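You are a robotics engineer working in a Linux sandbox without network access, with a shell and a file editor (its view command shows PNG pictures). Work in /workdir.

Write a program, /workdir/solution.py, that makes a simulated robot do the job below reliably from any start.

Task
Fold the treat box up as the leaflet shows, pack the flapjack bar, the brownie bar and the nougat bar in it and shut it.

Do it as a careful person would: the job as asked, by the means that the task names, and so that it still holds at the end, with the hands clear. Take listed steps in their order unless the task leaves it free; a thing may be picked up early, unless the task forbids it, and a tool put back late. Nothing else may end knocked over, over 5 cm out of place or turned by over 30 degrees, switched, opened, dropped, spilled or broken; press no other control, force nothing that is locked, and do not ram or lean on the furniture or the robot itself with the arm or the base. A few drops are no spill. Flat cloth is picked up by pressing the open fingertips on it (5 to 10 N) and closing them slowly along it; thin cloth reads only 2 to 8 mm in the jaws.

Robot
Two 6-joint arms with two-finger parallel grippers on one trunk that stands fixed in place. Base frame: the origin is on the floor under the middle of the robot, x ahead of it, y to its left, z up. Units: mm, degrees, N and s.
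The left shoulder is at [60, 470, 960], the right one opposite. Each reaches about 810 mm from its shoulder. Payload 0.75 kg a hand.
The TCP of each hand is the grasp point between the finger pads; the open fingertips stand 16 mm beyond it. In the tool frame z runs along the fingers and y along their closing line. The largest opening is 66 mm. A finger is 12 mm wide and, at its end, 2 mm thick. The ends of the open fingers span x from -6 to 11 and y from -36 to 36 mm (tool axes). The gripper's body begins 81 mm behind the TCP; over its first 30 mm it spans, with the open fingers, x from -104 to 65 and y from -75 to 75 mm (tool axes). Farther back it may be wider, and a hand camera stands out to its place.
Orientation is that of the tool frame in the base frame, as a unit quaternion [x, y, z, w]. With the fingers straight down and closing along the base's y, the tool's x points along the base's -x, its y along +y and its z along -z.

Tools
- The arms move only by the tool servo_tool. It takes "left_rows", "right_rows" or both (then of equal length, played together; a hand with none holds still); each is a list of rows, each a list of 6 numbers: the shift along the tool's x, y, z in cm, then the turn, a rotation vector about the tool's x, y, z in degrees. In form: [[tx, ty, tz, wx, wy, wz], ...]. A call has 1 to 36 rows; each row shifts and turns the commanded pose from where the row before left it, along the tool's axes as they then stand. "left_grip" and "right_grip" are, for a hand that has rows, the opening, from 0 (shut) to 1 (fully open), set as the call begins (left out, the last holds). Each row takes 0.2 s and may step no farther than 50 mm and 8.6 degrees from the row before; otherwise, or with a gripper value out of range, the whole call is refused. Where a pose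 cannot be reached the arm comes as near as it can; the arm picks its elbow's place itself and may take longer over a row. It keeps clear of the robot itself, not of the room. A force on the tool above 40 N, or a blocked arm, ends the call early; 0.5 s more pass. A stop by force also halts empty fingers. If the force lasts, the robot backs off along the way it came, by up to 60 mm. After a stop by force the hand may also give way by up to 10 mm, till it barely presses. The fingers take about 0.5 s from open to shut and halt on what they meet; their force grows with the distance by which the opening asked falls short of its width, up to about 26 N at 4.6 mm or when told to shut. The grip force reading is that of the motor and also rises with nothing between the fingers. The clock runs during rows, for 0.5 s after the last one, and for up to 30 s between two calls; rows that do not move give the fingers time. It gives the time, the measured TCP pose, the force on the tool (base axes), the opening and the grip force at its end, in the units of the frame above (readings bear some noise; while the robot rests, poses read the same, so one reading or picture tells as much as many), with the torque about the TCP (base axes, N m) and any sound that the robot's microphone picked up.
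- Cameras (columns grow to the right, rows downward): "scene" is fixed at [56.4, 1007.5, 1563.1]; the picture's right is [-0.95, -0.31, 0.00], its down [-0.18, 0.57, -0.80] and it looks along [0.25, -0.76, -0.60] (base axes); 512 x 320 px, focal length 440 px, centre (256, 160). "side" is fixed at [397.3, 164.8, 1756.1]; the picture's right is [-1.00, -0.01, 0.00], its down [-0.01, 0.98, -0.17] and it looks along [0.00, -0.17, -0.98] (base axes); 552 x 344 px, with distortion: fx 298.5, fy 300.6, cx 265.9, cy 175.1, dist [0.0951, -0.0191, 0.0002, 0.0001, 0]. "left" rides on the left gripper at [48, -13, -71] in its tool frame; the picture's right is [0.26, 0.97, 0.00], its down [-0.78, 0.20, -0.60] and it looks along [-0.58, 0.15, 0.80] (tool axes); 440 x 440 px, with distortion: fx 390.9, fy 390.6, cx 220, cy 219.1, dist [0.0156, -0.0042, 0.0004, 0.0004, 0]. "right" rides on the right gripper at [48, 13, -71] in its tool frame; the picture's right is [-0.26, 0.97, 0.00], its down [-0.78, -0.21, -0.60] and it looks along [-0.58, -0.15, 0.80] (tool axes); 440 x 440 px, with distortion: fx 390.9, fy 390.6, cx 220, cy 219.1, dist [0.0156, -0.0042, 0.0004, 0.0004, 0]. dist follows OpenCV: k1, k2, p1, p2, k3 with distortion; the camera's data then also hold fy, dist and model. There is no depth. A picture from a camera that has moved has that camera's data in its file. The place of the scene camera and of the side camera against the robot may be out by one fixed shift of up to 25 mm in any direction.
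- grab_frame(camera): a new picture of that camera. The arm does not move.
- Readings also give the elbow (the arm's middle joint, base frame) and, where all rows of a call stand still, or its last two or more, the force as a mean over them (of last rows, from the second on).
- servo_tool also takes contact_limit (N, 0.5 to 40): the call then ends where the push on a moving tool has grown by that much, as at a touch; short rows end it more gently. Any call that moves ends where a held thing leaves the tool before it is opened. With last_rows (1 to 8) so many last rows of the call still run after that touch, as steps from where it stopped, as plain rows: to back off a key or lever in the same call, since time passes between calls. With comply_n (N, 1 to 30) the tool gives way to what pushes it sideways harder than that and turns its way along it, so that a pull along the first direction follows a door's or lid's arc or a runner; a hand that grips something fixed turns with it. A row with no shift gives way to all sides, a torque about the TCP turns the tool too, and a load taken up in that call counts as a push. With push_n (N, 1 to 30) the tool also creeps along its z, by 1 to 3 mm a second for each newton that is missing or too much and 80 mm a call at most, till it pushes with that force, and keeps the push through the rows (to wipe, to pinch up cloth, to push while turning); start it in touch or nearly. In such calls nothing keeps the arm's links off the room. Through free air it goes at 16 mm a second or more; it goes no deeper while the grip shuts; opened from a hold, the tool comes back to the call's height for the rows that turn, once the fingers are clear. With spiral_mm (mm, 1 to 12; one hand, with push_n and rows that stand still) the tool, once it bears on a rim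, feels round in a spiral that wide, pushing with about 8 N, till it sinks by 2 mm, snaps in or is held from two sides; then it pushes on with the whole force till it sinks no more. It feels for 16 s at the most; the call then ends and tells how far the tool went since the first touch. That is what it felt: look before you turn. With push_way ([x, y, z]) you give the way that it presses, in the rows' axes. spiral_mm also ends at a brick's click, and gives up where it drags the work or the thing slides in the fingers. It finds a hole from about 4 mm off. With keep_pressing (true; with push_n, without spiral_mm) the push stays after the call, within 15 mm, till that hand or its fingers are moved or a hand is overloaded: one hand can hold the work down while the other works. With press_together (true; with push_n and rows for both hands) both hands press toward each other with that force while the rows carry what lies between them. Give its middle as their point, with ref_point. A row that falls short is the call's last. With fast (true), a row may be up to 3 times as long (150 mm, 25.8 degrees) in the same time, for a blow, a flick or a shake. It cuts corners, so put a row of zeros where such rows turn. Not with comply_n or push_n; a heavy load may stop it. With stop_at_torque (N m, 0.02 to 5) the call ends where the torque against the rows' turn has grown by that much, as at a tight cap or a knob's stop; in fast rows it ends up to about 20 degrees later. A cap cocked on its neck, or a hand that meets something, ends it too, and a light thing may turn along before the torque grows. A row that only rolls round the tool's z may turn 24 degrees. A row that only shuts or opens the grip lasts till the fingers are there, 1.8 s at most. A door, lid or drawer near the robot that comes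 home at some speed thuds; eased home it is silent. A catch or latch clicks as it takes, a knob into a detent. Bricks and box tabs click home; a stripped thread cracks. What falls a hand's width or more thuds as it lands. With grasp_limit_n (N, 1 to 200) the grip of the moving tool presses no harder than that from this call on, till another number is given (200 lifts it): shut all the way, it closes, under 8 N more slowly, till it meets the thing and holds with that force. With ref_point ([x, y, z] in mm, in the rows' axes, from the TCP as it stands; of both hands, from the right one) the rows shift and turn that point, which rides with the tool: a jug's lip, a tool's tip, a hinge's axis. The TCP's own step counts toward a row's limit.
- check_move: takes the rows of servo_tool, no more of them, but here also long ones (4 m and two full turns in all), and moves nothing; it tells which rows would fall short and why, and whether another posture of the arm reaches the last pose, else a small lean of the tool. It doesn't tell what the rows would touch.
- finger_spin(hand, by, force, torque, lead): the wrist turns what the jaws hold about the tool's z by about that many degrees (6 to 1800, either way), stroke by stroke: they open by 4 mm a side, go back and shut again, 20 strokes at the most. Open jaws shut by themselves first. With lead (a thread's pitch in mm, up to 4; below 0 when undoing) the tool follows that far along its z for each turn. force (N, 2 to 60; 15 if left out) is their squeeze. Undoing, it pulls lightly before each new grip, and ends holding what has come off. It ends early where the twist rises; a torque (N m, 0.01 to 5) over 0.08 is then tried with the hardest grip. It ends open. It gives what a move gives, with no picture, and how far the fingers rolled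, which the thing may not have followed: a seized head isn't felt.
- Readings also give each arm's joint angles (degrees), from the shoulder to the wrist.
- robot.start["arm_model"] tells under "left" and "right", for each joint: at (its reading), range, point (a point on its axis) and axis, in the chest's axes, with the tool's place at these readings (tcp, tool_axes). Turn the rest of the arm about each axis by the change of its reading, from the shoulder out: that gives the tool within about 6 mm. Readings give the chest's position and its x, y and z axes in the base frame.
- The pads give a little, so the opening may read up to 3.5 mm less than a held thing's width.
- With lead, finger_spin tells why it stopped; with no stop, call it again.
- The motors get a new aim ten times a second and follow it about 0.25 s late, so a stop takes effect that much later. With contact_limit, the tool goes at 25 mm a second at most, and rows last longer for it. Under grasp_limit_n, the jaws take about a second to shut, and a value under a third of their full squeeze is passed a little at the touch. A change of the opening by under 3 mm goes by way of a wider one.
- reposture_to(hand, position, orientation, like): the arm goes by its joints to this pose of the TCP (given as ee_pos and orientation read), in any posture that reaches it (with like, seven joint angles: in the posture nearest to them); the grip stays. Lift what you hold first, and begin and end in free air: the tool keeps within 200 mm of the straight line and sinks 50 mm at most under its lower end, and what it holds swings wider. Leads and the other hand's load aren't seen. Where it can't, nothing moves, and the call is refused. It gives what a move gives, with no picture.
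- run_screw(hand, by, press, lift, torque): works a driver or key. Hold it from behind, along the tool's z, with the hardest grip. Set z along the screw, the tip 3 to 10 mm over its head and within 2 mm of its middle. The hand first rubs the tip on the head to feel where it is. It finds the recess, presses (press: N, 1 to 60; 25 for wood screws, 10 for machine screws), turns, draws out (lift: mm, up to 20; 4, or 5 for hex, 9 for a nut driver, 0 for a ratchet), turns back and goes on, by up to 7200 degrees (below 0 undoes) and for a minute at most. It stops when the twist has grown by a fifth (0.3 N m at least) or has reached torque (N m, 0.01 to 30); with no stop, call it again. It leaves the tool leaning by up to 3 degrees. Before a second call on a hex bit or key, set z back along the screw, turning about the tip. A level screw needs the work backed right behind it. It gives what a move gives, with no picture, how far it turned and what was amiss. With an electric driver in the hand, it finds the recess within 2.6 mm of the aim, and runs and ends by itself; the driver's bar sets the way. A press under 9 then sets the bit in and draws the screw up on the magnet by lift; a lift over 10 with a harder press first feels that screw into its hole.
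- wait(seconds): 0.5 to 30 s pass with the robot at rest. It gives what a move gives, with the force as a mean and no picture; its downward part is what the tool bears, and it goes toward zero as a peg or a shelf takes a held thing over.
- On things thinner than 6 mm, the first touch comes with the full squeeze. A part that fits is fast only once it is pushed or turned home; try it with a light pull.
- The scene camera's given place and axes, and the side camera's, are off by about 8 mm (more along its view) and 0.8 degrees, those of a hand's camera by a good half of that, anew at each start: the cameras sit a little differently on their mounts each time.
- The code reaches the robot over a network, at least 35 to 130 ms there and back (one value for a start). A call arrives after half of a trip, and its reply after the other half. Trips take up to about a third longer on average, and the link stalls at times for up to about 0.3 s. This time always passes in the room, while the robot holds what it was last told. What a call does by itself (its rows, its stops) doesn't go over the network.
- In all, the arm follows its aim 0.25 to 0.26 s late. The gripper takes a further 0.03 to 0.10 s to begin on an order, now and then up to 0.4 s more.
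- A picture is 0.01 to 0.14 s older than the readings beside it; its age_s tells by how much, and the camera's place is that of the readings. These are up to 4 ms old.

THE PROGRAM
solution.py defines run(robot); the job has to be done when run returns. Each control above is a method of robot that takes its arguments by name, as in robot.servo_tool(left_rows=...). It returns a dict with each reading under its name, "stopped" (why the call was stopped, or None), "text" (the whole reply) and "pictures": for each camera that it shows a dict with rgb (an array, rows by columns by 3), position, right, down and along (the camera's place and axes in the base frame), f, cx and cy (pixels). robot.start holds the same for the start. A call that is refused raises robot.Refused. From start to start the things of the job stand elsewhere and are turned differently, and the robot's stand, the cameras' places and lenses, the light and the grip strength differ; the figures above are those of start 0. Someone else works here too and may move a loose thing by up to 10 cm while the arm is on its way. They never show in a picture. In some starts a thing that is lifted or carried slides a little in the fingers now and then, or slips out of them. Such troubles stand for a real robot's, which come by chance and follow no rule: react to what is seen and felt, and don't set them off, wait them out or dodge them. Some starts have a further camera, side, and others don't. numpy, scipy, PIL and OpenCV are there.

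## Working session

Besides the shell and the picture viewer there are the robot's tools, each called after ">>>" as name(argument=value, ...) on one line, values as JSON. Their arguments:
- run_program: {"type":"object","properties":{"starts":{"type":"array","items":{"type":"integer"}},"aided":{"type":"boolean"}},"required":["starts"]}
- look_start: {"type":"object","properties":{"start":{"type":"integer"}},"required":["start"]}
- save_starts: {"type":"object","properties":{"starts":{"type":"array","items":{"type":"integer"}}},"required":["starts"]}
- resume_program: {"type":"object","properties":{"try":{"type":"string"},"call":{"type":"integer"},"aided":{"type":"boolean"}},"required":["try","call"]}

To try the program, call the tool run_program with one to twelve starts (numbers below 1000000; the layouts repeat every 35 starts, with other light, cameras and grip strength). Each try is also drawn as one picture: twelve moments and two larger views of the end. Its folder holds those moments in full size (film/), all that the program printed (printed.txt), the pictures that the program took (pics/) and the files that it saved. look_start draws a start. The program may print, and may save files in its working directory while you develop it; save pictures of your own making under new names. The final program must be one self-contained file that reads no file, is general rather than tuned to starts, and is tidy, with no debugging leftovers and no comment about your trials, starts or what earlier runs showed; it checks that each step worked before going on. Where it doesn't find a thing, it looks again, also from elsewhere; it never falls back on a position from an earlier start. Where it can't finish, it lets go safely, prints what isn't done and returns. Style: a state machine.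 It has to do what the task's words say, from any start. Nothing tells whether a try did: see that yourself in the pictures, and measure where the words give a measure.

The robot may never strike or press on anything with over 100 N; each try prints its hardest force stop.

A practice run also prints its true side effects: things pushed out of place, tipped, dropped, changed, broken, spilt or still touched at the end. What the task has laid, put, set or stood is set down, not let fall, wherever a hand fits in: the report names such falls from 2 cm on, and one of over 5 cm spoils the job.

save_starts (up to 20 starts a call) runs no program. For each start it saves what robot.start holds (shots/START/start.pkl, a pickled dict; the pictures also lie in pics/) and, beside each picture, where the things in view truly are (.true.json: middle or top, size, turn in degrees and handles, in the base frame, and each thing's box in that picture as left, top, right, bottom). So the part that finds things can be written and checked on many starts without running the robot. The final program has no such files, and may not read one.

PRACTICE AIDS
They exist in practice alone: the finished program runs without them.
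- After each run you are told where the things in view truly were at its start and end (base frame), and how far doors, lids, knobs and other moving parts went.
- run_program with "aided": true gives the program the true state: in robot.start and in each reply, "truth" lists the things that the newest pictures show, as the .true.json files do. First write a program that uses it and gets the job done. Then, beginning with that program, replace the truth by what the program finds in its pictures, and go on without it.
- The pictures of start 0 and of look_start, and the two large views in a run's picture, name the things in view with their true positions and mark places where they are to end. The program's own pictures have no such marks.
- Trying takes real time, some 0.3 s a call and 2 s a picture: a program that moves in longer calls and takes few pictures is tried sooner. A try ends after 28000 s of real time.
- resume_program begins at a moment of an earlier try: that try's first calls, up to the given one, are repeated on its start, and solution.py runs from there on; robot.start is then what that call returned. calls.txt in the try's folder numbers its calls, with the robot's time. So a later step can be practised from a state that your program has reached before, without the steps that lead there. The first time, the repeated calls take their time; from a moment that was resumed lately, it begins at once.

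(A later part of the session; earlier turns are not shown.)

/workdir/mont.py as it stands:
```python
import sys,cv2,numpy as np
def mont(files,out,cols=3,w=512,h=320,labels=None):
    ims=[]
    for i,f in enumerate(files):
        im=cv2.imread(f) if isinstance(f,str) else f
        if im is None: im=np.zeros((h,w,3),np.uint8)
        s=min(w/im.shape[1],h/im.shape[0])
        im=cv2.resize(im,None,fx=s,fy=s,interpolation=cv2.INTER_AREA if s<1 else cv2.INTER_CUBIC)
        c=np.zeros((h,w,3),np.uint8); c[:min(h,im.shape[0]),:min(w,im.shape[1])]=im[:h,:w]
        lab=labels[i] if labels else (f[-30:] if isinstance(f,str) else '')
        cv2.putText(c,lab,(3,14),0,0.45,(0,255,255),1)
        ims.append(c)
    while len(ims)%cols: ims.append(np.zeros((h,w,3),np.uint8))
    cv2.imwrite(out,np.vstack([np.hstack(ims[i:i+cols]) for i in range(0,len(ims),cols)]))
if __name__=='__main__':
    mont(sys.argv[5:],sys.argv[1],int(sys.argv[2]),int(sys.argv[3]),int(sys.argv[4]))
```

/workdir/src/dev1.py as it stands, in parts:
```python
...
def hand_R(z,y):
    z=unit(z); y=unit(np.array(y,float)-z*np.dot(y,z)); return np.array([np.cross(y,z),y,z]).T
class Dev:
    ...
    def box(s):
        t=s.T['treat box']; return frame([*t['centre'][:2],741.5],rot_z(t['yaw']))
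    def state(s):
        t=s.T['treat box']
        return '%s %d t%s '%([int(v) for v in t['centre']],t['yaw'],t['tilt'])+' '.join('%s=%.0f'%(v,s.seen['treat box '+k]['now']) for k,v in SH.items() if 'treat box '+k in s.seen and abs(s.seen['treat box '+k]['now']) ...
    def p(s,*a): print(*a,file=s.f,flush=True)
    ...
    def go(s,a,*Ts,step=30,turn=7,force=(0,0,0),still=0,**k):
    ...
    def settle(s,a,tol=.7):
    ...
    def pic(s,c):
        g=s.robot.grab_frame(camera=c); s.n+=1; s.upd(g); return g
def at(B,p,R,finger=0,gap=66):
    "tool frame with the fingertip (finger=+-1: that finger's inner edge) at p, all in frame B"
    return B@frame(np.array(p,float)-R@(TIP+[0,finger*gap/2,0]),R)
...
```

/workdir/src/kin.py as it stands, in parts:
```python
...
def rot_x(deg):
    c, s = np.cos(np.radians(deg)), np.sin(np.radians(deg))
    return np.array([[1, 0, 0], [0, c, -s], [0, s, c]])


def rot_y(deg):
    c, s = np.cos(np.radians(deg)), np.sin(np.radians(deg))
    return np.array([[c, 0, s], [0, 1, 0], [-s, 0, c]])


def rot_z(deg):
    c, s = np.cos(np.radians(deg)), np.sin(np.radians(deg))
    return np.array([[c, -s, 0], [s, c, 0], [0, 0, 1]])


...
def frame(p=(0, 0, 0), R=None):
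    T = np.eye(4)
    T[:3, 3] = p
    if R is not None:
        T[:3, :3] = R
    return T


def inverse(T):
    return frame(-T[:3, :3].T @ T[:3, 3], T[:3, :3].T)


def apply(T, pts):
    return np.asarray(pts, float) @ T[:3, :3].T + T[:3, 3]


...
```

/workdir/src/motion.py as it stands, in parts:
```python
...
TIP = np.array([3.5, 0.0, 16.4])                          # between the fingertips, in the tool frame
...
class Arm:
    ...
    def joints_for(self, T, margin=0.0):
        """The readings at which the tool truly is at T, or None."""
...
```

>>> run_program(starts=[27], aided=true)

```text
start 27: the program ran to its end; ended at 212 s after 68 calls; force stops 0; side effects: treat box is still touched; treat box left side is still touched; picture: runs/015_start27/film.png
truly, at the start (base frame, mm): treat box middle [447.0, 51.0, 741.0], turned 0.0 degrees; flapjack bar middle [320.0, -190.0, 750.0], turned -71.0 degrees; treat box inside top [447.0, 52.0, 743.0], turned 0.0 degrees; brownie bar middle [450.0, -221.0, 750.0], turned -124.0 degrees; nougat bar middle [565.0, -273.0, 749.0], turned -108.0 degrees; treat box left side middle [326.0, 51.0, 741.0], turned to 0.0 degrees (shut 90.0, open 0.0); treat box left front ear middle [325.0, -61.0, 741.0], turned to -0.0 degrees (shut 90.0, open 0.0); treat box front wall middle [446.0, -60.0, 741.0], turned to -0.0 degrees (shut 90.0, open 0.0); treat box wall top middle [446.0, -88.0, 741.0], turned to -0.0 degrees (shut 90.0, open 0.0); treat box left back ear middle [327.0, 161.0, 741.0], turned to 0.0 degrees (shut 90.0, open 0.0); treat box inner wall middle [446.0, -114.0, 741.0], turned to 0.0 degrees (shut 90.0, open 0.0); treat box back wall middle [447.0, 161.0, 741.0], turned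 to -0.0 degrees (shut 90.0, open 0.0); treat box right side middle [567.0, 50.0, 741.0], turned to 0.0 degrees (shut 90.0, open 0.0); treat box right front ear middle [566.0, -63.0, 741.0], turned to -0.0 degrees (shut 90.0, open 0.0); treat box left lid wing middle [337.0, 271.0, 741.0], turned to 0.0 degrees (shut 90.0, open 0.0); treat box right back ear middle [568.0, 160.0, 741.0], turned to 0.0 degrees (shut 90.0, open 0.0)
truly, at the end (base frame, mm): treat box middle [449.0, 49.0, 741.0], turned -1.0 degrees; flapjack bar middle [320.0, -190.0, 750.0], turned -71.0 degrees; treat box inside top [449.0, 51.0, 743.0], turned -1.0 degrees; brownie bar middle [450.0, -221.0, 750.0], turned -124.0 degrees; nougat bar middle [565.0, -273.0, 749.0], turned -108.0 degrees; treat box left side middle [329.0, 50.0, 741.0], turned to -0.0 degrees (shut 90.0, open 0.0); treat box left back ear middle [330.0, 134.0, 768.0], turned to 89.6 degrees (shut 90.0, open 0.0); treat box left front ear middle [327.0, -62.0, 742.0], turned to 0.2 degrees (shut 90.0, open 0.0); treat box left lid wing middle [342.0, 270.0, 741.0], turned to 0.0 degrees (shut 90.0, open 0.0); treat box front wall middle [448.0, -62.0, 742.0], turned to 0.0 degrees (shut 90.0, open 0.0); treat box back wall middle [451.0, 160.0, 741.0], turned to 0.0 degrees (shut 90.0, open 0.0); treat box wall top middle [448.0, -89.0, 742.0], turned to -0.0 degrees (shut 90.0, open 0.0); treat box inner wall middle [447.0, -116.0, 742.0], turned to -0.0 degrees (shut 90.0, open 0.0); treat box lid middle [452.0, 265.0, 742.0], turned to -0.0 degrees (shut 90.0, open 0.0); treat box right side middle [570.0, 47.0, 742.0], turned to -0.0 degrees (shut 90.0, open 0.0); treat box right front ear middle [568.0, -65.0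, 742.0], turned to -0.0 degrees (shut 90.0, open 0.0)
truly, parts that move: treat box left side turns from 90 (shut) to 0 (open) degrees: 0 at the start, 0 to 0 on the way, -0 at the end; treat box left front ear turns from 90 (shut) to 0 (open) degrees: -0 at the start, -0 to 0.2 on the way, 0.2 at the end; treat box front wall turns from 90 (shut) to 0 (open) degrees: -0 at the start, -0 to -0 on the way, 0 at the end; treat box wall top turns from 90 (shut) to 0 (open) degrees: -0 at the start, -0 to -0 on the way, -0 at the end; treat box left back ear turns from 90 (shut) to 0 (open) degrees: 0 at the start, 0 to 150.3 on the way, 89.6 at the end; treat box inner wall turns from 90 (shut) to 0 (open) degrees: 0 at the start, 0 to 0 on the way, -0 at the end; treat box back wall turns from 90 (shut) to 0 (open) degrees: -0 at the start, -0 to 0.1 on the way, 0 at the end; treat box right side turns from 90 (shut) to 0 (open) degrees: 0 at the start, 0 to 0 on the way, -0 at the end
```

```bash
cd /workdir && for s in 27; do cat runs/015_start$s/out.txt | grep -v -e settled -e above | sed 's/gap [0-9.]* //' | cut -c1-150; echo; done
```

```text
7 down err [-0.   1.   0.5] F [-3.7, -6.6, 3.8] [447, 51, 741] 0 t0 
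8 press err [ 0.4  1.4 -0.3] F [0.5, -3.0, 24.5] [447, 51, 741] 0 t0 
17 lift y137.7 z13.0 ear 15.7 side -0.0 F [10.1, -3.9]
18 free y150.4 z2.1 ear 0.8 side -0.0 F [-1.9, 3.2]
21 push 30 y135.6 z17.0 ear 16.2 side -0.0 F [16.7, -0.9]
22    free y143.7 z5.8 ear 3.3 side -0.0 F [-1.0, 2.0]
25 push 30 y136.2 z12.6 ear 14.7 side -0.0 F [18.2, -3.3]
26 held y136.2 z12.6 ear 17.6 side -0.0 F [18.1, -1.8]
27    free y142.0 z4.6 ear 6.3 side -0.0 F [-1.9, 3.0]
28    later y142.0 z4.6 ear 6.2 side -0.0 F [-0.5, 1.9]
31 push 50 y110.0 z32.3 ear 51.1 side -0.0 F [1.8, -5.6]
32    free y143.3 z5.7 ear 23.1 side -0.0 F [-1.9, 1.8]
35 push 70 y96.2 z41.8 ear 72.8 side -0.0 F [2.6, -6.1]
36    free y144.0 z7.2 ear 34.9 side -0.0 F [-1.9, 1.7]
39 push 70 y96.0 z42.2 ear 73.6 side -0.0 F [2.5, -5.6]
40    free y142.8 z6.1 ear 36.8 side -0.0 F [-1.2, 2.5]
43 push 70 y97.6 z42.2 ear 71.6 side -0.0 F [2.5, -4.9]
44 held y97.6 z42.2 ear 76.5 side -0.0 F [-0.1, -2.5]
45    free y142.2 z6.0 ear 43.5 side -0.0 F [-2.2, 2.6]
46    later y142.2 z6.0 ear 43.5 side -0.0 F [-0.3, 2.1]
49 push 90 y83.0 z44.9 ear 90.6 side -0.0 F [5.5, 1.9]
50    free y143.4 z5.6 ear 46.9 side -0.0 F [-0.8, 1.6]
53 push 110 y68.7 z42.5 ear 109.3 side -0.0 F [5.8, 2.4]
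54    free y143.1 z6.0 ear 54.8 side -0.0 F [-1.8, 2.1]
57 push 130 y56.5 z34.7 ear 128.4 side -0.0 F [4.9, 3.8]
58    free y142.2 z4.7 ear 65.4 side -0.0 F [-1.9, 2.5]
61 push 150 y45.3 z24.2 ear 149.3 side -0.0 F [4.7, 3.5]
62    free y144.5 z7.1 ear 76.6 side -0.0 F [-1.5, 2.3]
65 push 150 y45.7 z24.3 ear 149.2 side -0.0 F [5.0, 4.3]
66 held y45.7 z24.3 ear 150.3 side -0.0 F [2.5, 4.0]
67    free y141.0 z6.3 ear 89.7 side -0.0 F [-1.8, 3.5]
68    later y141.0 z6.3 ear 89.6 side -0.0 F [0.0, 1.9]
```

```bash
cd /workdir && cat > solution.py <<'E'
import sys; sys.path.insert(0,'/workdir/src')
from dev1 import *
cs=lambda a:np.array([np.cos(np.radians(a)),np.sin(np.radians(a))])
# hinge frames: x toward the parent, z up
HF={'left side':(frame([-96.5,40,0]),48.2),'right side':(frame([96.5,60,0],rot_z(180)),48.2),'left lid wing':(frame([-91.9,230,0]),40.1),'right lid wing':(frame([91.9,230,0],rot_z(180)),40.1),'lid flap':(frame([0,297.7,0],rot_z(-90)),39.8)}
def run(robot):
    d=Dev(robot); B=d.box(); L,R=d.L,d.R
    now=lambda n:d.T['treat box '+n]['now']
    s27=B[0,3]>440
    (cal27 if s27 else cal4)(d)
    for name,F,N,l0 in [('left side',14,30,-3),('right side',20,30,-3),('left lid wing',9,25,-3),('right lid wing',14,30,-2),('lid flap',14,30,-4)] if s27 else [('left side',20,30,-2),('right side',10,30,-3),('left lid wing',14,20,-3),('right lid wing',26,30,-3),('lid flap',14,30,-3)]:
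        B=d.box(); H,Ln=HF[name]; H=B@H; g0=Ln+14; c=10
        def P(c,z,lam,g,psi,sg):
            Rr=rot_y(lam)@rot_x(psi)@hand_R([0,0,-1],[sg,0,0])
            return at(H,[c,0,z+5*abs(np.sin(np.radians(psi)))],Rr,sg,g)
        best=None
        for psi in (0,-10,10,-20,20,-30,30):
            for sg in (1,-1):
                qs=[L.joints_for(P(c,z,lam,g0,psi,sg),3) for z,lam in ((40,0),(-15,0),(-15,35))]
                if all(q is not None for q in qs):
                    cost=abs(psi)*100+abs(qs[0][5]-L.q[5])
                    if best is None or cost<best[0]: best=(cost,psi,sg)
        _,psi,sg=best
        d.p('==',name,F,N,l0,psi,sg)
        def log(t):
            X=inverse(H)@L.pose; p=apply(X,TIP+[0,-sg*L.gap/2,0]); q=apply(X,TIP+[0,sg*L.gap/2,0]); a=now(name)
            d.p(d.n,'%s free u%.1f z%.1f anchor u%.1f z%.1f gap %.1f grip %.1f ang %.1f (%.1f) F'%(t,p[0],p[2],q[0],q[2],L.gap,d.r['left_grip_force'],a,Ln*np.sin(np.radians(a))),d.r['left_ft_force']); return a
        d.go(L,frame([0,0,40])@L.goal,P(c,50,l0,g0,psi,sg),P(c,14,l0,g0,psi,sg),gap=g0,grasp_limit_n=200); d.settle(L); d.pic('left')
        d.go(L,P(c,1.5,l0,g0,psi,sg),step=4); log('down')
        d.go(L,L.goal,force=[0,0,-N]); log('press')
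        d.go(L,L.goal,force=[0,0,-N],gap=g0-12,grasp_limit_n=F,still=3); log('shut')
        for lam in (0,5,10,20,30):
            d.go(L,P(c,1.5+2.5*np.sin(np.radians(lam)),lam,L.gap,psi,sg),turn=2.5,force=[0,0,-N]); a=log(lam)
            if lam>4 and a<2: break
        d.go(L,L.goal,force=[0,0,-8]); d.go(L,L.goal,force=[0,0,0],gap=66,still=2); d.go(L,frame([0,0,20])@L.goal); log('free'); d.p(d.state())
E
```

```text
(no output)
```

>>> run_program(starts=[4,27], aided=true)

```text
start 4: the program ran to its end; ended at 115 s after 80 calls; force stops 0; side effects: none; picture: runs/016_start4/film.png
truly, at the start (base frame, mm): treat box middle [401.0, 48.0, 741.0], turned 4.0 degrees; flapjack bar middle [337.0, -173.0, 752.0], turned 42.0 degrees; treat box inside top [401.0, 50.0, 743.0], turned 4.0 degrees; brownie bar middle [468.0, -188.0, 752.0], turned 67.0 degrees; nougat bar middle [657.0, -158.0, 749.0], turned 159.0 degrees; treat box left side middle [280.0, 40.0, 741.0], turned to 0.0 degrees (shut 90.0, open 0.0); treat box left back ear middle [273.0, 150.0, 741.0], turned to 0.0 degrees (shut 90.0, open 0.0); treat box back wall middle [394.0, 159.0, 741.0], turned to 0.0 degrees (shut 90.0, open 0.0); treat box inner wall middle [412.0, -116.0, 741.0], turned to -0.0 degrees (shut 90.0, open 0.0); treat box front wall middle [408.0, -62.0, 742.0], turned to 0.0 degrees (shut 90.0, open 0.0); treat box left front ear middle [288.0, -72.0, 741.0], turned to -0.0 degrees (shut 90.0, open 0.0); treat box wall top middle [410.0, -90.0, 742.0], turned to -0.0 degrees (shut 90.0, open 0.0); treat box left lid wing middle [276.0, 260.0, 741.0], turned to 0.0 degrees (shut 90.0, open 0.0); treat box lid middle [386.0, 264.0, 741.0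], turned to 0.0 degrees (shut 90.0, open 0.0); treat box right side middle [521.0, 56.0, 741.0], turned to -0.0 degrees (shut 90.0, open 0.0); treat box right back ear middle [514.0, 166.0, 741.0], turned to 0.0 degrees (shut 90.0, open 0.0)
truly, at the end (base frame, mm): treat box middle [398.0, 32.0, 742.0], turned 6.0 degrees; flapjack bar middle [341.0, -187.0, 752.0], turned 36.0 degrees; treat box inside top [398.0, 34.0, 743.0], turned 6.0 degrees; brownie bar middle [470.0, -195.0, 752.0], turned 65.0 degrees; nougat bar middle [657.0, -158.0, 749.0], turned 159.0 degrees; treat box lid flap middle [364.0, 347.0, 742.0], turned to 0.5 degrees (shut 90.0, open 0.0); treat box lid middle [375.0, 247.0, 741.0], turned to 0.1 degrees (shut 90.0, open 0.0); treat box right lid wing middle [484.0, 262.0, 744.0], turned to 8.7 degrees (shut 90.0, open 0.0); treat box left lid wing middle [265.0, 238.0, 747.0], turned to 15.7 degrees (shut 90.0, open 0.0); treat box back wall middle [386.0, 142.0, 742.0], turned to -0.1 degrees (shut 90.0, open 0.0); thumb screw middle [465.0, 565.0, 763.0], turned 90.0 degrees; treat box right back ear middle [506.0, 154.0, 746.0], turned to 0.1 degrees (shut 90.0, open 0.0); treat box left back ear middle [267.0, 128.0, 744.0], turned to 0.1 degrees (shut 90.0, open 0.0); thumb screw middle [525.0, 565.0, 763.0], turned 90.0 degrees; parts pad middle [465.0, 640.0, 750.0], turned -90.0 degrees; face plate middle [390.0, 670.0, 761.0], turned -90.0 degrees
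truly, parts that move: treat box left side turns from 90 (shut) to 0 (open) degrees: 0 at the start, 0 to 26 on the way, 6.6 at the end; treat box left back ear turns from 90 (shut) to 0 (open) degrees: 0 at the start, 0 to 0.1 on the way, 0.1 at the end; treat box back wall turns from 90 (shut) to 0 (open) degrees: 0 at the start, -0.2 to 0.2 on the way, -0.1 at the end; treat box inner wall turns from 90 (shut) to 0 (open) degrees: -0 at the start, -0.1 to -0 on the way, -0.1 at the end; treat box front wall turns from 90 (shut) to 0 (open) degrees: 0 at the start, 0 to 0.1 on the way, 0 at the end; treat box left front ear turns from 90 (shut) to 0 (open) degrees: -0 at the start, -0 to -0 on the way, -0 at the end; treat box wall top turns from 90 (shut) to 0 (open) degrees: -0 at the start, -0.1 to -0 on the way, -0 at the end; treat box left lid wing turns from 90 (shut) to 0 (open) degrees: 0 at the start, 0 to 40.5 on the way, 15.7 at the end

start 27: the program crashed; ended at 63 s after 46 calls; force stops 0; side effects: none; picture: runs/016_start27/film.png
truly, at the start (base frame, mm): treat box middle [447.0, 51.0, 741.0], turned 0.0 degrees; flapjack bar middle [320.0, -190.0, 750.0], turned -71.0 degrees; treat box inside top [447.0, 52.0, 743.0], turned 0.0 degrees; brownie bar middle [450.0, -221.0, 750.0], turned -124.0 degrees; nougat bar middle [565.0, -273.0, 749.0], turned -108.0 degrees; treat box left side middle [326.0, 51.0, 741.0], turned to 0.0 degrees (shut 90.0, open 0.0); treat box left front ear middle [325.0, -61.0, 741.0], turned to -0.0 degrees (shut 90.0, open 0.0); treat box front wall middle [446.0, -60.0, 741.0], turned to -0.0 degrees (shut 90.0, open 0.0); treat box wall top middle [446.0, -88.0, 741.0], turned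 to -0.0 degrees (shut 90.0, open 0.0); treat box left back ear middle [327.0, 161.0, 741.0], turned to 0.0 degrees (shut 90.0, open 0.0); treat box inner wall middle [446.0, -114.0, 741.0], turned to 0.0 degrees (shut 90.0, open 0.0); treat box back wall middle [447.0, 161.0, 741.0], turned to -0.0 degrees (shut 90.0, open 0.0); treat box right side middle [567.0, 50.0, 741.0], turned to 0.0 degrees (shut 90.0, open 0.0); treat box right front ear middle [566.0, -63.0, 741.0], turned to -0.0 degrees (shut 90.0, open 0.0); treat box left lid wing middle [337.0, 271.0, 741.0], turned to 0.0 degrees (shut 90.0, open 0.0); treat box right back ear middle [568.0, 160.0, 741.0], turned to 0.0 degrees (shut 90.0, open 0.0)
truly, at the end (base frame, mm): treat box middle [454.0, 44.0, 742.0], turned 0.0 degrees; flapjack bar middle [320.0, -190.0, 750.0], turned -71.0 degrees; treat box inside top [454.0, 46.0, 743.0], turned 0.0 degrees; brownie bar middle [450.0, -221.0, 750.0], turned -124.0 degrees; nougat bar middle [565.0, -273.0, 749.0], turned -108.0 degrees; treat box left lid wing middle [344.0, 264.0, 742.0], turned to 0.3 degrees (shut 90.0, open 0.0); treat box lid middle [454.0, 260.0, 741.0], turned to 0.0 degrees (shut 90.0, open 0.0); treat box left back ear middle [334.0, 154.0, 748.0], turned to 0.2 degrees (shut 90.0, open 0.0); treat box lid flap middle [454.0, 361.0, 742.0], turned to 0.1 degrees (shut 90.0, open 0.0); treat box back wall middle [454.0, 155.0, 742.0], turned to -0.0 degrees (shut 90.0, open 0.0); thumb screw middle [465.0, 465.0, 763.0], turned 90.0 degrees; treat box right lid wing middle [565.0, 263.0, 742.0], turned to 0.1 degrees (shut 90.0, open 0.0); treat box left side middle [334.0, 44.0, 747.0], turned to 14.3 degrees (shut 90.0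, open 0.0); thumb screw middle [525.0, 465.0, 763.0], turned 90.0 degrees; treat box right back ear middle [574.0, 154.0, 743.0], turned to 0.1 degrees (shut 90.0, open 0.0); parts pad middle [465.0, 540.0, 750.0], turned -90.0 degrees
truly, parts that move: treat box left side turns from 90 (shut) to 0 (open) degrees: 0 at the start, 0 to 37.7 on the way, 14.3 at the end; treat box left front ear turns from 90 (shut) to 0 (open) degrees: -0 at the start, -0 to -0 on the way, -0 at the end; treat box front wall turns from 90 (shut) to 0 (open) degrees: -0 at the start, -0 to 0.4 on the way, 0.3 at the end; treat box wall top turns from 90 (shut) to 0 (open) degrees: -0 at the start, -0 to -0 on the way, 0 at the end; treat box left back ear turns from 90 (shut) to 0 (open) degrees: 0 at the start, 0 to 0.2 on the way, 0.2 at the end; treat box inner wall turns from 90 (shut) to 0 (open) degrees: 0 at the start, 0 to 0 on the way, 0 at the end; treat box back wall turns from 90 (shut) to 0 (open) degrees: -0 at the start, -0.1 to 0.2 on the way, -0 at the end; treat box right side turns from 90 (shut) to 0 (open) degrees: 0 at the start, 0 to 12.9 on the way, 3.8 at the end
Traceback (most recent call last):
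  File "solution.py", line 28, in run
    d.go(L,frame([0,0,40])@L.goal,P(c,50,l0,g0,psi,sg),P(c,14,l0,g0,psi,sg),gap=g0,grasp_limit_n=200); d.settle(L); d.pic('left')
    ~~~~^^^^^^^^^^^^^^^^^^^^^^^^^^^^^^^^^^^^^^^^^^^^^^^^^^^^^^^^^^^^^^^^^^^^^^^^^^^^^^^^^^^^^^^^^^^^^
  File "/workdir/src/dev1.py", line 42, in go
    s.play(a,poses,[F0+(F1-F0)*min(1,(i+1)/n) for i in range(len(poses))],**k)
    ~~~~~~^^^^^^^^^^^^^^^^^^^^^^^^^^^^^^^^^^^^^^^^^^^^^^^^^^^^^^^^^^^^^^^^^^^^
  File "/workdir/src/dev1.py", line 24, in play
    allrows=sum([a.rows_to(a.aim_for(T,F)) for T,F in zip(poses,forces)],[])
                           ~~~~~~~~~^^^^^
  File "/workdir/src/motion.py", line 70, in aim_for
    raise Trouble('the %s arm cannot reach %s' % (self.name, np.round(T[:3, 3])))
motion.Trouble: the left arm cannot reach [417. 276. 816.]
```

```bash
cd /workdir && for s in 27 4; do cat runs/016_start$s/out.txt | grep -v -e settled -e above | cut -c1-170; echo; done
```

```text
== left side 14 30 -3 0 -1
7 down free u-53.3 z-1.5 anchor u8.5 z1.7 gap 61.9 grip 0.0 ang 0.0 (0.0) F [-2.5, 4.9, 2.5]
8 press free u-52.6 z-1.5 anchor u9.0 z1.8 gap 61.7 grip 0.0 ang 0.0 (0.0) F [1.0, 0.7, 31.1]
9 shut free u-50.5 z-1.4 anchor u3.2 z1.2 gap 53.8 grip 11.6 ang 0.1 (0.1) F [-2.5, 4.2, 32.1]
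10 0 free u-50.4 z1.1 anchor u3.2 z0.9 gap 53.6 grip 11.0 ang 3.5 (2.9) F [-10.8, 11.3, 29.6]
11 5 free u-49.9 z5.9 anchor u3.4 z1.3 gap 53.5 grip 10.5 ang 9.0 (7.5) F [-10.5, 10.5, 28.7]
12 10 free u-49.0 z10.4 anchor u3.5 z1.4 gap 53.3 grip 9.1 ang 14.4 (12.0) F [-11.2, 10.6, 28.2]
13 20 free u-45.6 z19.8 anchor u3.6 z1.9 gap 52.4 grip 6.9 ang 26.1 (21.2) F [-12.9, 13.2, 30.5]
14 30 free u-40.5 z27.8 anchor u4.5 z2.3 gap 51.7 grip 4.5 ang 36.8 (28.9) F [-14.0, 13.9, 31.5]
17 free free u-41.5 z48.6 anchor u15.6 z15.3 gap 66.1 grip 0.1 ang 14.3 (11.9) F [4.7, -5.0, -3.8]
[451, 47, 741] 0 t0 L=14
== right side 20 30 -3 30 1
24 down free u-56.6 z7.2 anchor u5.2 z10.1 gap 61.9 grip 0.0 ang 0.0 (0.0) F [-10.6, 4.9, 2.1]
25 press free u-55.2 z2.5 anchor u6.2 z5.5 gap 61.4 grip 0.1 ang 0.0 (0.0) F [-5.5, 2.8, 19.3]
26 shut free u-51.9 z2.6 anchor u0.9 z5.0 gap 52.9 grip 7.3 ang 0.1 (0.1) F [8.9, -3.9, 16.3]
27 0 free u-48.2 z5.2 anchor u4.5 z5.2 gap 52.7 grip 6.2 ang 2.9 (2.4) F [14.2, -7.0, 14.2]
28 5 free u-46.3 z9.0 anchor u6.1 z5.1 gap 52.6 grip 6.0 ang 7.9 (6.6) F [13.9, -6.5, 15.0]
29 10 free u-45.0 z13.0 anchor u6.7 z4.9 gap 52.4 grip 5.7 ang 12.9 (10.8) F [11.0, -6.6, 16.4]
30 20 free u-39.7 z21.3 anchor u7.0 z5.4 gap 49.3 grip 0.1 ang 3.8 (3.2) F [7.6, -2.8, 17.4]
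31 30 free u-34.9 z29.3 anchor u7.7 z5.5 gap 48.8 grip 0.1 ang 3.8 (3.2) F [7.4, -3.4, 15.9]
34 free free u-45.0 z58.6 anchor u12.1 z25.2 gap 66.1 grip 0.0 ang 3.8 (3.2) F [5.2, -2.5, -5.0]
[446, 48, 741] 1 t0 L=14 R=4
== left lid wing 9 25 -3 0 -1
39 down free u-47.2 z-1.4 anchor u6.8 z1.2 gap 54.0 grip 0.1 ang 0.0 (0.0) F [-0.7, 0.8, 3.7]
40 press free u-46.8 z-1.5 anchor u6.9 z1.2 gap 53.8 grip 0.1 ang 0.1 (0.1) F [-1.0, 3.1, 23.9]
41 shut free u-45.9 z-1.4 anchor u6.3 z1.2 gap 52.2 grip 7.5 ang 0.2 (0.1) F [-2.2, 3.2, 27.0]
42 0 free u-39.2 z1.0 anchor u6.0 z1.1 gap 45.2 grip 8.4 ang 0.6 (0.4) F [-6.5, 5.1, 24.2]
43 5 free u-35.4 z5.1 anchor u6.1 z1.4 gap 41.6 grip 0.1 ang 0.3 (0.2) F [-7.1, 5.0, 22.8]
46 free free u-46.8 z27.8 anchor u18.9 z22.4 gap 65.9 grip 0.0 ang 0.3 (0.2) F [-0.1, -0.2, -3.6]
[454, 44, 742] 0 t0 L=14
== right lid wing 14 30 -2 0 -1

== left side 20 30 -2 0 1
7 down free u-51.2 z0.9 anchor u10.7 z3.3 gap 62.0 grip 0.0 ang 0.0 (0.0) F [0.0, -1.0, 3.6]
8 press free u-51.6 z-2.8 anchor u10.4 z-0.4 gap 62.0 grip 0.1 ang 0.1 (0.1) F [0.5, -2.2, 23.3]
9 shut free u-47.2 z-2.6 anchor u9.9 z-0.1 gap 57.1 grip 18.7 ang 0.2 (0.2) F [-0.5, 0.4, 23.7]
10 0 free u-47.6 z-0.5 anchor u9.5 z-0.2 gap 57.1 grip 18.6 ang 2.7 (2.3) F [-5.4, 7.4, 24.4]
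11 5 free u-47.2 z4.3 anchor u9.4 z-0.2 gap 56.8 grip 17.7 ang 8.5 (7.1) F [-7.4, 8.7, 25.0]
12 10 free u-46.1 z9.3 anchor u9.2 z0.1 gap 56.1 grip 18.2 ang 14.4 (12.0) F [-5.8, 6.1, 25.2]
13 20 free u-43.1 z18.7 anchor u8.7 z0.7 gap 54.8 grip 14.2 ang 26.0 (21.1) F [-8.1, 10.6, 27.7]
14 30 free u-34.3 z24.4 anchor u8.3 z0.7 gap 48.8 grip 0.1 ang 6.6 (5.5) F [-7.2, 8.1, 25.1]
17 free free u-41.2 z51.1 anchor u15.9 z18.6 gap 65.7 grip 0.1 ang 6.6 (5.5) F [3.3, -4.9, -3.5]
[403, 46, 741] 4 t0 L=7
== right side 10 30 -3 0 -1
24 down free u-52.3 z2.5 anchor u9.4 z5.6 gap 61.7 grip 0.0 ang -0.0 (-0.0) F [1.4, -1.5, 2.6]
25 press free u-50.6 z-2.1 anchor u10.4 z1.5 gap 61.1 grip 0.0 ang -0.0 (-0.0) F [0.5, -2.3, 22.1]
26 shut free u-50.0 z-2.2 anchor u2.4 z0.5 gap 52.5 grip 8.8 ang 0.0 (0.0) F [7.3, -5.0, 19.4]
27 0 free u-46.8 z-0.0 anchor u5.3 z0.5 gap 52.1 grip 8.5 ang 2.6 (2.2) F [14.0, -8.4, 15.0]
28 5 free u-44.3 z4.1 anchor u7.6 z0.3 gap 52.1 grip 8.3 ang 7.9 (6.6) F [12.8, -8.8, 13.4]
29 10 free u-43.3 z8.7 anchor u8.1 z0.6 gap 52.1 grip 7.5 ang 13.3 (11.1) F [12.5, -7.8, 13.8]
30 20 free u-39.8 z17.6 anchor u8.6 z0.8 gap 51.2 grip 5.2 ang 24.6 (20.1) F [10.4, -6.3, 14.8]
31 30 free u-35.5 z25.5 anchor u8.7 z1.1 gap 50.5 grip 2.5 ang 35.3 (27.9) F [10.1, -6.3, 14.6]
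34 free free u-39.4 z51.6 anchor u17.8 z18.7 gap 66.0 grip 0.1 ang 11.2 (9.4) F [5.7, -6.4, -5.4]
[395, 47, 742] 5 t0 L=7 R=11
== left lid wing 14 20 -3 0 1
38 down free u-43.4 z-1.3 anchor u10.6 z1.6 gap 54.1 grip 0.0 ang 0.0 (0.0) F [0.6, -0.2, 3.7]
39 press free u-44.4 z-3.1 anchor u9.6 z-0.4 gap 54.1 grip 0.1 ang 0.1 (0.1) F [0.1, -1.5, 14.3]
40 shut free u-43.1 z-3.2 anchor u8.9 z-0.6 gap 52.1 grip 11.9 ang 0.2 (0.1) F [-0.8, 1.2, 14.1]
41 0 free u-43.1 z-0.6 anchor u9.0 z-0.4 gap 52.1 grip 12.0 ang 3.9 (2.7) F [-4.9, 4.0, 16.7]
42 5 free u-42.3 z4.3 anchor u8.9 z-0.4 gap 51.5 grip 11.8 ang 10.9 (7.6) F [-6.1, 3.7, 17.2]
43 10 free u-41.6 z8.7 anchor u8.9 z-0.1 gap 51.2 grip 11.1 ang 17.1 (11.8) F [-5.7, 4.2, 16.0]
44 20 free u-38.5 z16.6 anchor u4.9 z0.6 gap 46.2 grip 8.4 ang 28.9 (19.4) F [-7.0, 3.4, 15.7]
45 30 free u-34.2 z23.2 anchor u4.6 z0.5 gap 44.9 grip 5.1 ang 40.5 (26.0) F [-10.5, 4.2, 21.3]
48 free free u-39.0 z49.8 anchor u17.9 z17.1 gap 65.7 grip 0.0 ang 15.7 (10.9) F [2.1, -1.0, -5.0]
[399, 45, 742] 5 t0 L=7 R=11 LW=16
== right lid wing 26 30 -3 0 -1
55 down free u-46.3 z2.1 anchor u7.4 z4.6 gap 53.8 grip 0.1 ang 0.0 (0.0) F [-1.9, 1.5, 2.4]
56 press free u-45.1 z-2.4 anchor u8.6 z0.4 gap 53.8 grip 0.1 ang 0.0 (0.0) F [-1.6, -0.2, 23.0]
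57 shut free u-41.1 z-2.3 anchor u5.8 z0.4 gap 46.9 grip 15.5 ang 0.2 (0.1) F [-2.2, 1.8, 22.5]
58 0 free u-39.1 z0.2 anchor u7.8 z0.3 gap 46.9 grip 14.8 ang 3.9 (2.7) F [10.5, -2.9, 12.3]
59 5 free u-37.5 z4.2 anchor u8.8 z0.5 gap 46.5 grip 14.3 ang 9.5 (6.6) F [10.6, -3.0, 12.2]
60 10 free u-35.5 z8.0 anchor u10.1 z0.5 gap 46.2 grip 12.9 ang 15.2 (10.5) F [11.0, -3.0, 12.2]
61 20 free u-31.2 z15.4 anchor u11.2 z0.7 gap 44.9 grip 8.8 ang 26.5 (17.9) F [8.5, -4.2, 11.8]
62 30 free u-25.3 z20.9 anchor u10.7 z0.9 gap 41.2 grip 0.1 ang 8.7 (6.1) F [5.3, -3.2, 11.0]
65 free free u-38.0 z52.1 anchor u19.1 z19.0 gap 66.0 grip 0.1 ang 8.7 (6.1) F [3.2, -1.8, -4.0]
[394, 43, 742] 6 t0 R=11 LW=16 RW=9
== lid flap 14 30 -3 0 -1
72 down free u-44.4 z-1.7 anchor u9.6 z1.8 gap 54.1 grip 0.0 ang 0.3 (0.2) F [1.5, 0.5, 2.9]
73 press free u-44.7 z-2.9 anchor u9.0 z0.6 gap 53.8 grip 0.0 ang 0.3 (0.2) F [0.2, 1.2, 25.4]
74 shut free u-44.9 z-2.8 anchor u-0.3 z-0.2 gap 44.6 grip 8.0 ang 0.3 (0.2) F [2.0, 5.3, 32.2]
75 0 free u-42.4 z-0.5 anchor u-0.2 z-0.2 gap 42.2 grip 1.0 ang 3.3 (2.3) F [-7.7, 9.2, 27.6]
76 5 free u-42.2 z3.3 anchor u-0.2 z-0.3 gap 42.2 grip 0.7 ang 9.0 (6.2) F [-9.8, 10.9, 29.4]
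77 10 free u-39.9 z6.5 anchor u-0.2 z-0.3 gap 40.3 grip 0.1 ang 0.5 (0.3) F [-9.3, 9.2, 26.5]
80 free free u-43.3 z30.6 anchor u21.9 z19.9 gap 66.0 grip 0.1 ang 0.5 (0.3) F [0.0, 0.1, -4.0]
[398, 32, 742] 6 t0 LW=16 RW=9
```

```bash
cd /workdir && cat t7.py | head -40; ls shots/0 shots/0/pics; python3 - <<'E'
import json,glob,numpy as np
for s in range(35):
    T={}
    for f in glob.glob(f'shots/{s}/**/*.true.json',recursive=True):
        j=json.load(open(f)); j=j if isinstance(j,list) else j.get('things',j)
        for t in j: T[t['name']]=t
    g=lambda t:t.get('centre',t.get('middle'))
    b=T['treat box']; c=np.array(g(b)[:2]); a=np.radians(b.get('yaw',b.get('turn'))); R=np.array([[np.cos(a),-np.sin(a)],[np.sin(a),np.cos(a)]])
    f=lambda n:((np.array(g(T[n])[:2])-c)@R).astype(int).tolist() if n in T else None
    print(s,c.astype(int),int(np.degrees(a)),'dR %d dL %d'%(np.hypot(*(c-[60,-470])),np.hypot(*(c-[60,470]))),*[f(n+' bar') for n in('flapjack','brownie','nougat')],'leaf',f('box leaflet'))
E
```

```text
from mosaic import *
from mont import mont
ims=[]
for s in range(0,35):
    d=pickle.load(open(f'shots/{s}/start.pkl','rb')); p=d['pictures']['side']
    C=frame(p['position'],np.array([p['right'],p['down'],p['along']]).T)
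    X,Y=np.meshgrid(np.arange(800,140,-10/3),np.arange(600,-420,-10/3),indexing='ij')
    u=proj(p,C,np.stack([X,Y,X*0+740],-1)).astype(np.float32); im=cv2.remap(p['rgb'],u[...,0],u[...,1],cv2.INTER_LINEAR)[...,::-1].copy()
    for x in (250,600): im[int((800-x)*.3),::4]=(0,0,255)
    im[::4,180]=(0,0,255)
    ims.append(im)
mont(ims,'tmp/a.png',5,306,198,[str(i) for i in range(35)])
shots/0:
pics
start.pkl

shots/0/pics:
000_left.json
000_left.png
000_left.true.json
000_right.json
000_right.png
000_right.true.json
000_scene.json
000_scene.png
000_scene.true.json
000_side.json
000_side.png
000_side.true.json
0 [395  78] -17 dR 642 dL 515 [-15, -266] [117, -239] [210, -167] leaf None
1 [438  97] -9 dR 681 dL 531 [-39, -360] [104, -324] [217, -273] leaf None
2 [476  96] 5 dR 702 dL 559 [-189, -226] [-30, -233] [69, -226] leaf None
3 [417 235] 18 dR 790 dL 427 [-96, -239] [69, -274] [56, -380] leaf None
4 [401  48] 4 dR 620 dL 542 [-79, -215] [50, -240] [241, -223] leaf None
5 [397  81] 25 dR 645 dL 514 [-210, -267] [-142, -377] [28, -295] leaf None
6 [427  19] -9 dR 611 dL 581 [-99, -304] [0, -247] [133, -247] leaf None
7 [359 174] 35 dR 710 dL 420 [-233, -209] [-167, -286] [-55, -376] leaf None
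8 [439  98] 17 dR 682 dL 531 [-149, -269] [-15, -273] [96, -309] leaf None
9 [406  39] 31 dR 615 dL 552 [-239, -225] [-98, -264] [62, -385] leaf None
10 [430  15] -11 dR 610 dL 586 [51, -248] [167, -146] [259, -88] leaf None
11 [295 109] 7 dR 624 dL 430 [161, -236] [122, -348] [5, -279] leaf None
12 [475 252] -14 dR 832 dL 468 [-24, -394] [142, -209] [106, -333] leaf None
13 [409 116] 11 dR 682 dL 497 [-148, -340] [131, -352] [-100, -261] leaf None
14 [433  75] 14 dR 660 dL 543 [-191, -267] [-91, -319] [117, -337] leaf None
15 [357  87] 21 dR 631 dL 484 [-128, -328] [-138, -201] [13, -355] leaf None
16 [397  82] 1 dR 646 dL 513 [-95, -370] [72, -300] [187, -239] leaf None
17 [335  99] 5 dR 631 dL 461 [-14, -294] [268, -417] [75, -275] leaf None
18 [386 141] 7 dR 692 dL 463 [-82, -305] [0, -279] [129, -313] leaf None
19 [400  18] -18 dR 594 dL 565 [6, -257] [141, -270] [290, -104] leaf None
20 [371 105] -5 dR 653 dL 479 [123, -264] [298, -302] [197, -344] leaf None
21 [473  37] 6 dR 653 dL 598 [-171, -119] [-14, -164] [119, -184] leaf None
22 [399   7] 28 dR 585 dL 573 [-186, -206] [-102, -247] [55, -378] leaf None
23 [376 -62] 12 dR 516 dL 618 [-107, -162] [46, -187] [204, -249] leaf None
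24 [486 163] 19 dR 762 dL 525 [-250, -198] [-115, -297] [0, -368] leaf None
25 [484 155] 11 dR 755 dL 528 [-192, -273] [-68, -265] [61, -330] leaf None
26 [389  29] 23 dR 597 dL 550 [-14, -314] [131, -371] [42, -236] leaf None
27 [447  51] 0 dR 649 dL 570 [-127, -241] [3, -272] [118, -324] leaf None
28 [354  94] 33 dR 636 dL 477 [-191, -217] [91, -391] [-78, -285] leaf None
29 [368 110] -3 dR 656 dL 473 [-47, -208] [235, -224] [108, -253] leaf None
30 [437 109] 8 dR 690 dL 521 [-77, -160] [42, -233] [166, -287] leaf None
31 [400 112] -12 dR 674 dL 493 [-48, -300] [75, -272] [212, -296] leaf [279, 17]
32 [386 169] 3 dR 717 dL 443 [-43, -290] [129, -361] [125, -250] leaf None
33 [399  50] 8 dR 620 dL 539 [-133, -255] [-3, -233] [72, -282] leaf None
34 [375  82] -22 dR 635 dL 499 [37, -243] [340, -149] [205, -203] leaf None
```

```bash
cd /workdir && python3 t7.py
```

```text
(no output)
```

View /workdir/tmp/a.png

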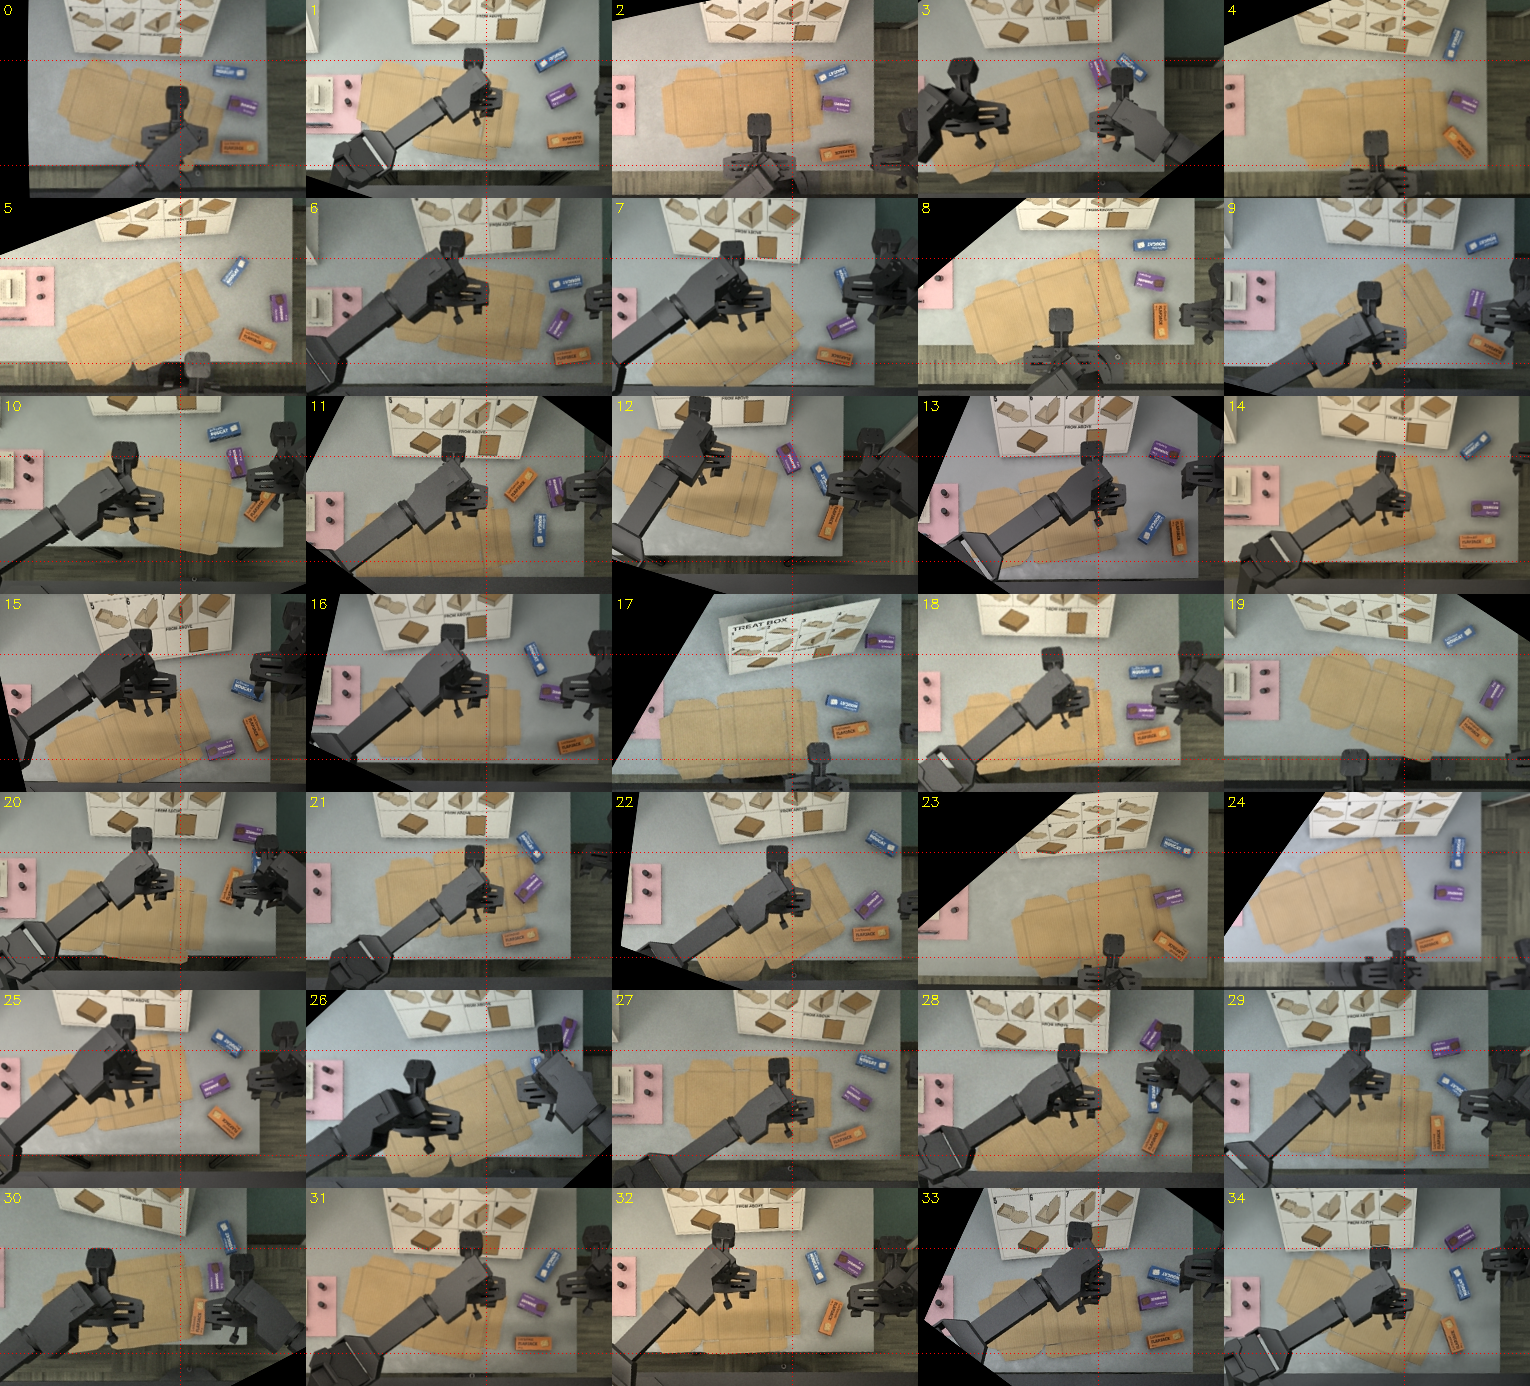

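```bash
cd /workdir && cat t5.py; python3 t6.py 2>&1 | grep -A1 -e '+shift ' -e joints; python3 - <<'E'
import pickle,numpy as np
from mont import mont
ims=[]
for s in (4,27,33):
    log=pickle.load(open(f'runs/004_start{s}/log.pkl','rb'))
    P=[e for e in log if e['kind']=='pic']
    ims+=[P[i]['p']['rgb'][...,::-1] for i in (0,9,26,40)]
print({k:v for k,v in P[0]['p'].items() if k!='rgb'})
mont(ims,'tmp/a.png',4,300,300)
E
```

```text
from mosaic import *
from scipy.optimize import least_squares
np.set_printoptions(suppress=True,linewidth=200)
def fingerpts(g):
    x0,x1,a,b,c,d,th,zt=g; P=[];N=[];T=[]
    for s in (1,-1):
        for t in np.linspace(.2,.8,8): P.append([x0+t*(x1-x0),s*33,zt]);T.append([1,0,0]);N.append([0,-s,1])
        for L in np.linspace(2,24,12):
            P.append([x0-a*L,s*(33+b*L),zt-L]);T.append([-a,s*b,-1]);N.append([-1,-s,0])
        for L in np.linspace(2,12,8):
            P.append([x1+c*L,s*(33+th+d*L),zt-L]);T.append([c,s*d,-1]);N.append([1,0,0])
    return np.array(P),np.array(T),np.array(N)
def edges(p,C,g,rad):
    P,T,N=fingerpts(g); L=np.log(cv2.GaussianBlur(p['rgb'].astype(np.float32).mean(2),(0,0),.7)+60)
    u=proj(p,C,P); t=proj(p,C,P+T)-u; n=np.stack([t[:,1],-t[:,0]],1); n/=np.linalg.norm(n,axis=1)[:,None]
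    n*=np.sign(((proj(p,C,P+N)-u)*n).sum(1))[:,None]
    s=np.arange(-rad-5,rad+5.1,.25); U=u[:,None]+s[None,:,None]*n[:,None]
    pr=map_coordinates(L,[U[...,1],U[...,0]],order=1,cval=np.nan)
    R=np.nan_to_num(gaussian_filter1d(pr,4,axis=1,order=1))[:,20:-20]; j=R.argmax(1); ok=R.max(1)>.012
    return u+s[20:-20][j][:,None]*n,n,ok
pics=[]
for s in range(40):
    d=pickle.load(open(f'shots/{s}/start.pkl','rb'))
    for h in SHOULDER: pics.append((s,h,d['pictures'][h]))
g=np.array([-1.4,7.1,.343,0.09,.4,-.2,6,16]); X=np.zeros((len(pics),6)); sig=np.array([2.5]*3+[.3]*3)
cam=lambda h,x:frame(x[:3])@CAM[h]@frame(R=rot_vec(x[3:]))
for rad in [40,25,15,8,4,3,3,3,3]:
    H=0;bb=0;M=[]
    for i,(s,h,p) in enumerate(pics):
        u,n,ok=edges(p,cam(h,X[i]),g,rad)
        f=lambda x,g:((proj(p,cam(h,x),fingerpts(g)[0])-u)*n).sum(1)*ok
        X[i]=least_squares(lambda x:np.r_[f(x,g),x/sig*.5],X[i],loss='cauchy',f_scale=rad/4,max_nfev=8).x
        r=f(X[i],g); M.append(np.median(abs(r[ok])) if ok.sum()>45 else 9)
        if M[-1]>max(.3,rad/8): continue
        Jx=np.array([(f(X[i]+e*1e-3,g)-r)/1e-3 for e in np.eye(6)]).T; Jg=np.array([(f(X[i],g+e*1e-4)-r)/1e-4 for e in np.eye(8)]).T
        S=np.linalg.inv(Jx@np.diag(sig**2)@Jx.T+np.diag(.25+r*r)); H=H+Jg.T@S@Jg; bb=bb+Jg.T@S@(r-Jx@X[i])
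    if rad<=8: g=g-np.linalg.solve(H+np.diag([1,1,100,100,100,100,1,1]),bb)
    M=np.array(M); good=M<.3
    print(rad,np.round(g,3),np.median(M),good.sum(),np.round(X[good].mean(0),2) if good.any() else '',np.round(X[good].std(0),2) if good.any() else '')
for i,(s,h,p) in enumerate(pics):
    if s in(4,27,33): print(s,h,np.round(X[i],2),round(M[i],2))
ims=[]
for i,(s,h,p) in enumerate(pics):
    if s in(33,):
        im=cv2.resize((255*(p['rgb'][...,::-1]/255.)**.5).astype(np.uint8),None,fx=1.6,fy=1.6,interpolation=cv2.INTER_CUBIC)
        for u in proj(p,cam(h,X[i]),fingerpts(g)[0]): cv2.circle(im,tuple(int(x) for x in (u+.5)*1.6),1,(0,0,255),-1)
        ims.append(im)
cv2.imwrite('tmp/a.png',np.hstack(ims))
4 32 joints     [0.59 0.47 0.42 0.13 0.11 0.12] [ 3.1 -0.5 -0.2]
4 32 +shift     [0.58 0.4  0.43 0.12 0.1  0.11] [ 0.   0.  -0.1]
    [-6.03, -1.29, -2.98, 0.92, -0.24, -0.1, -2.32, -1.01, -0.87, -6.25, 2.15, 4.0, -0.45, 0.4, -1.32] [-2.84, 0.27, -0.04, 0.84, 0.24, -0.2, -2.62, -0.82, 0.07, -1.31, -0.42, 8.06, -0.37, -0.35, -0.11]
--
27 39 joints     [0.61 0.56 0.44 0.15 0.13 0.08] [ 4.  -3.5 -1. ]
27 39 +shift     [0.47 0.46 0.46 0.11 0.13 0.06] [ 0.   0.  -0.3]
    [-8.25, 2.32, -1.28, 1.26, -0.4, 0.22, -3.65, -2.28, -0.52, 2.04, 0.65, -2.58, 0.32, 0.97, -1.19] [4.61, -2.75, -1.19, -0.36, -0.18, -0.02, 1.74, 0.9, 1.44, 1.72, 1.89, -2.13, 0.06, 0.02, 0.32]
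--
33 37 joints     [0.5  0.38 0.47 0.09 0.1  0.07] [-1.1  5.6  0.4]
33 37 +shift     [0.43 0.32 0.42 0.08 0.1  0.06] [-0.  0.  0.]
    [3.65, -5.65, -1.08, -0.79, 0.37, -0.22, 3.93, 2.45, 0.54, 0.88, 1.57, -5.77, 0.09, 0.92, -0.52] [-3.32, -2.26, 0.02, 0.59, -0.14, 0.23, -0.85, -2.03, 2.06, 3.86, 2.45, -3.75, -0.07, -0.35, 0.83]
{'position': array([ 434. ,   26.5, 1024. ]), 'right': array([-0.8806, -0.4736, -0.0146]), 'down': array([-0.4321,  0.7897,  0.4356]), 'along': array([-0.1947,  0.3899, -0.9001]), 'f': 390.9, 'cx': 220.0, 'cy': 219.1, 'fy': 390.6, 'dist': array([ 0.0156, -0.0042,  0.0004,  0.0004,  0.    ]), 'model': 'radial', 'age_s': 0.027}
```

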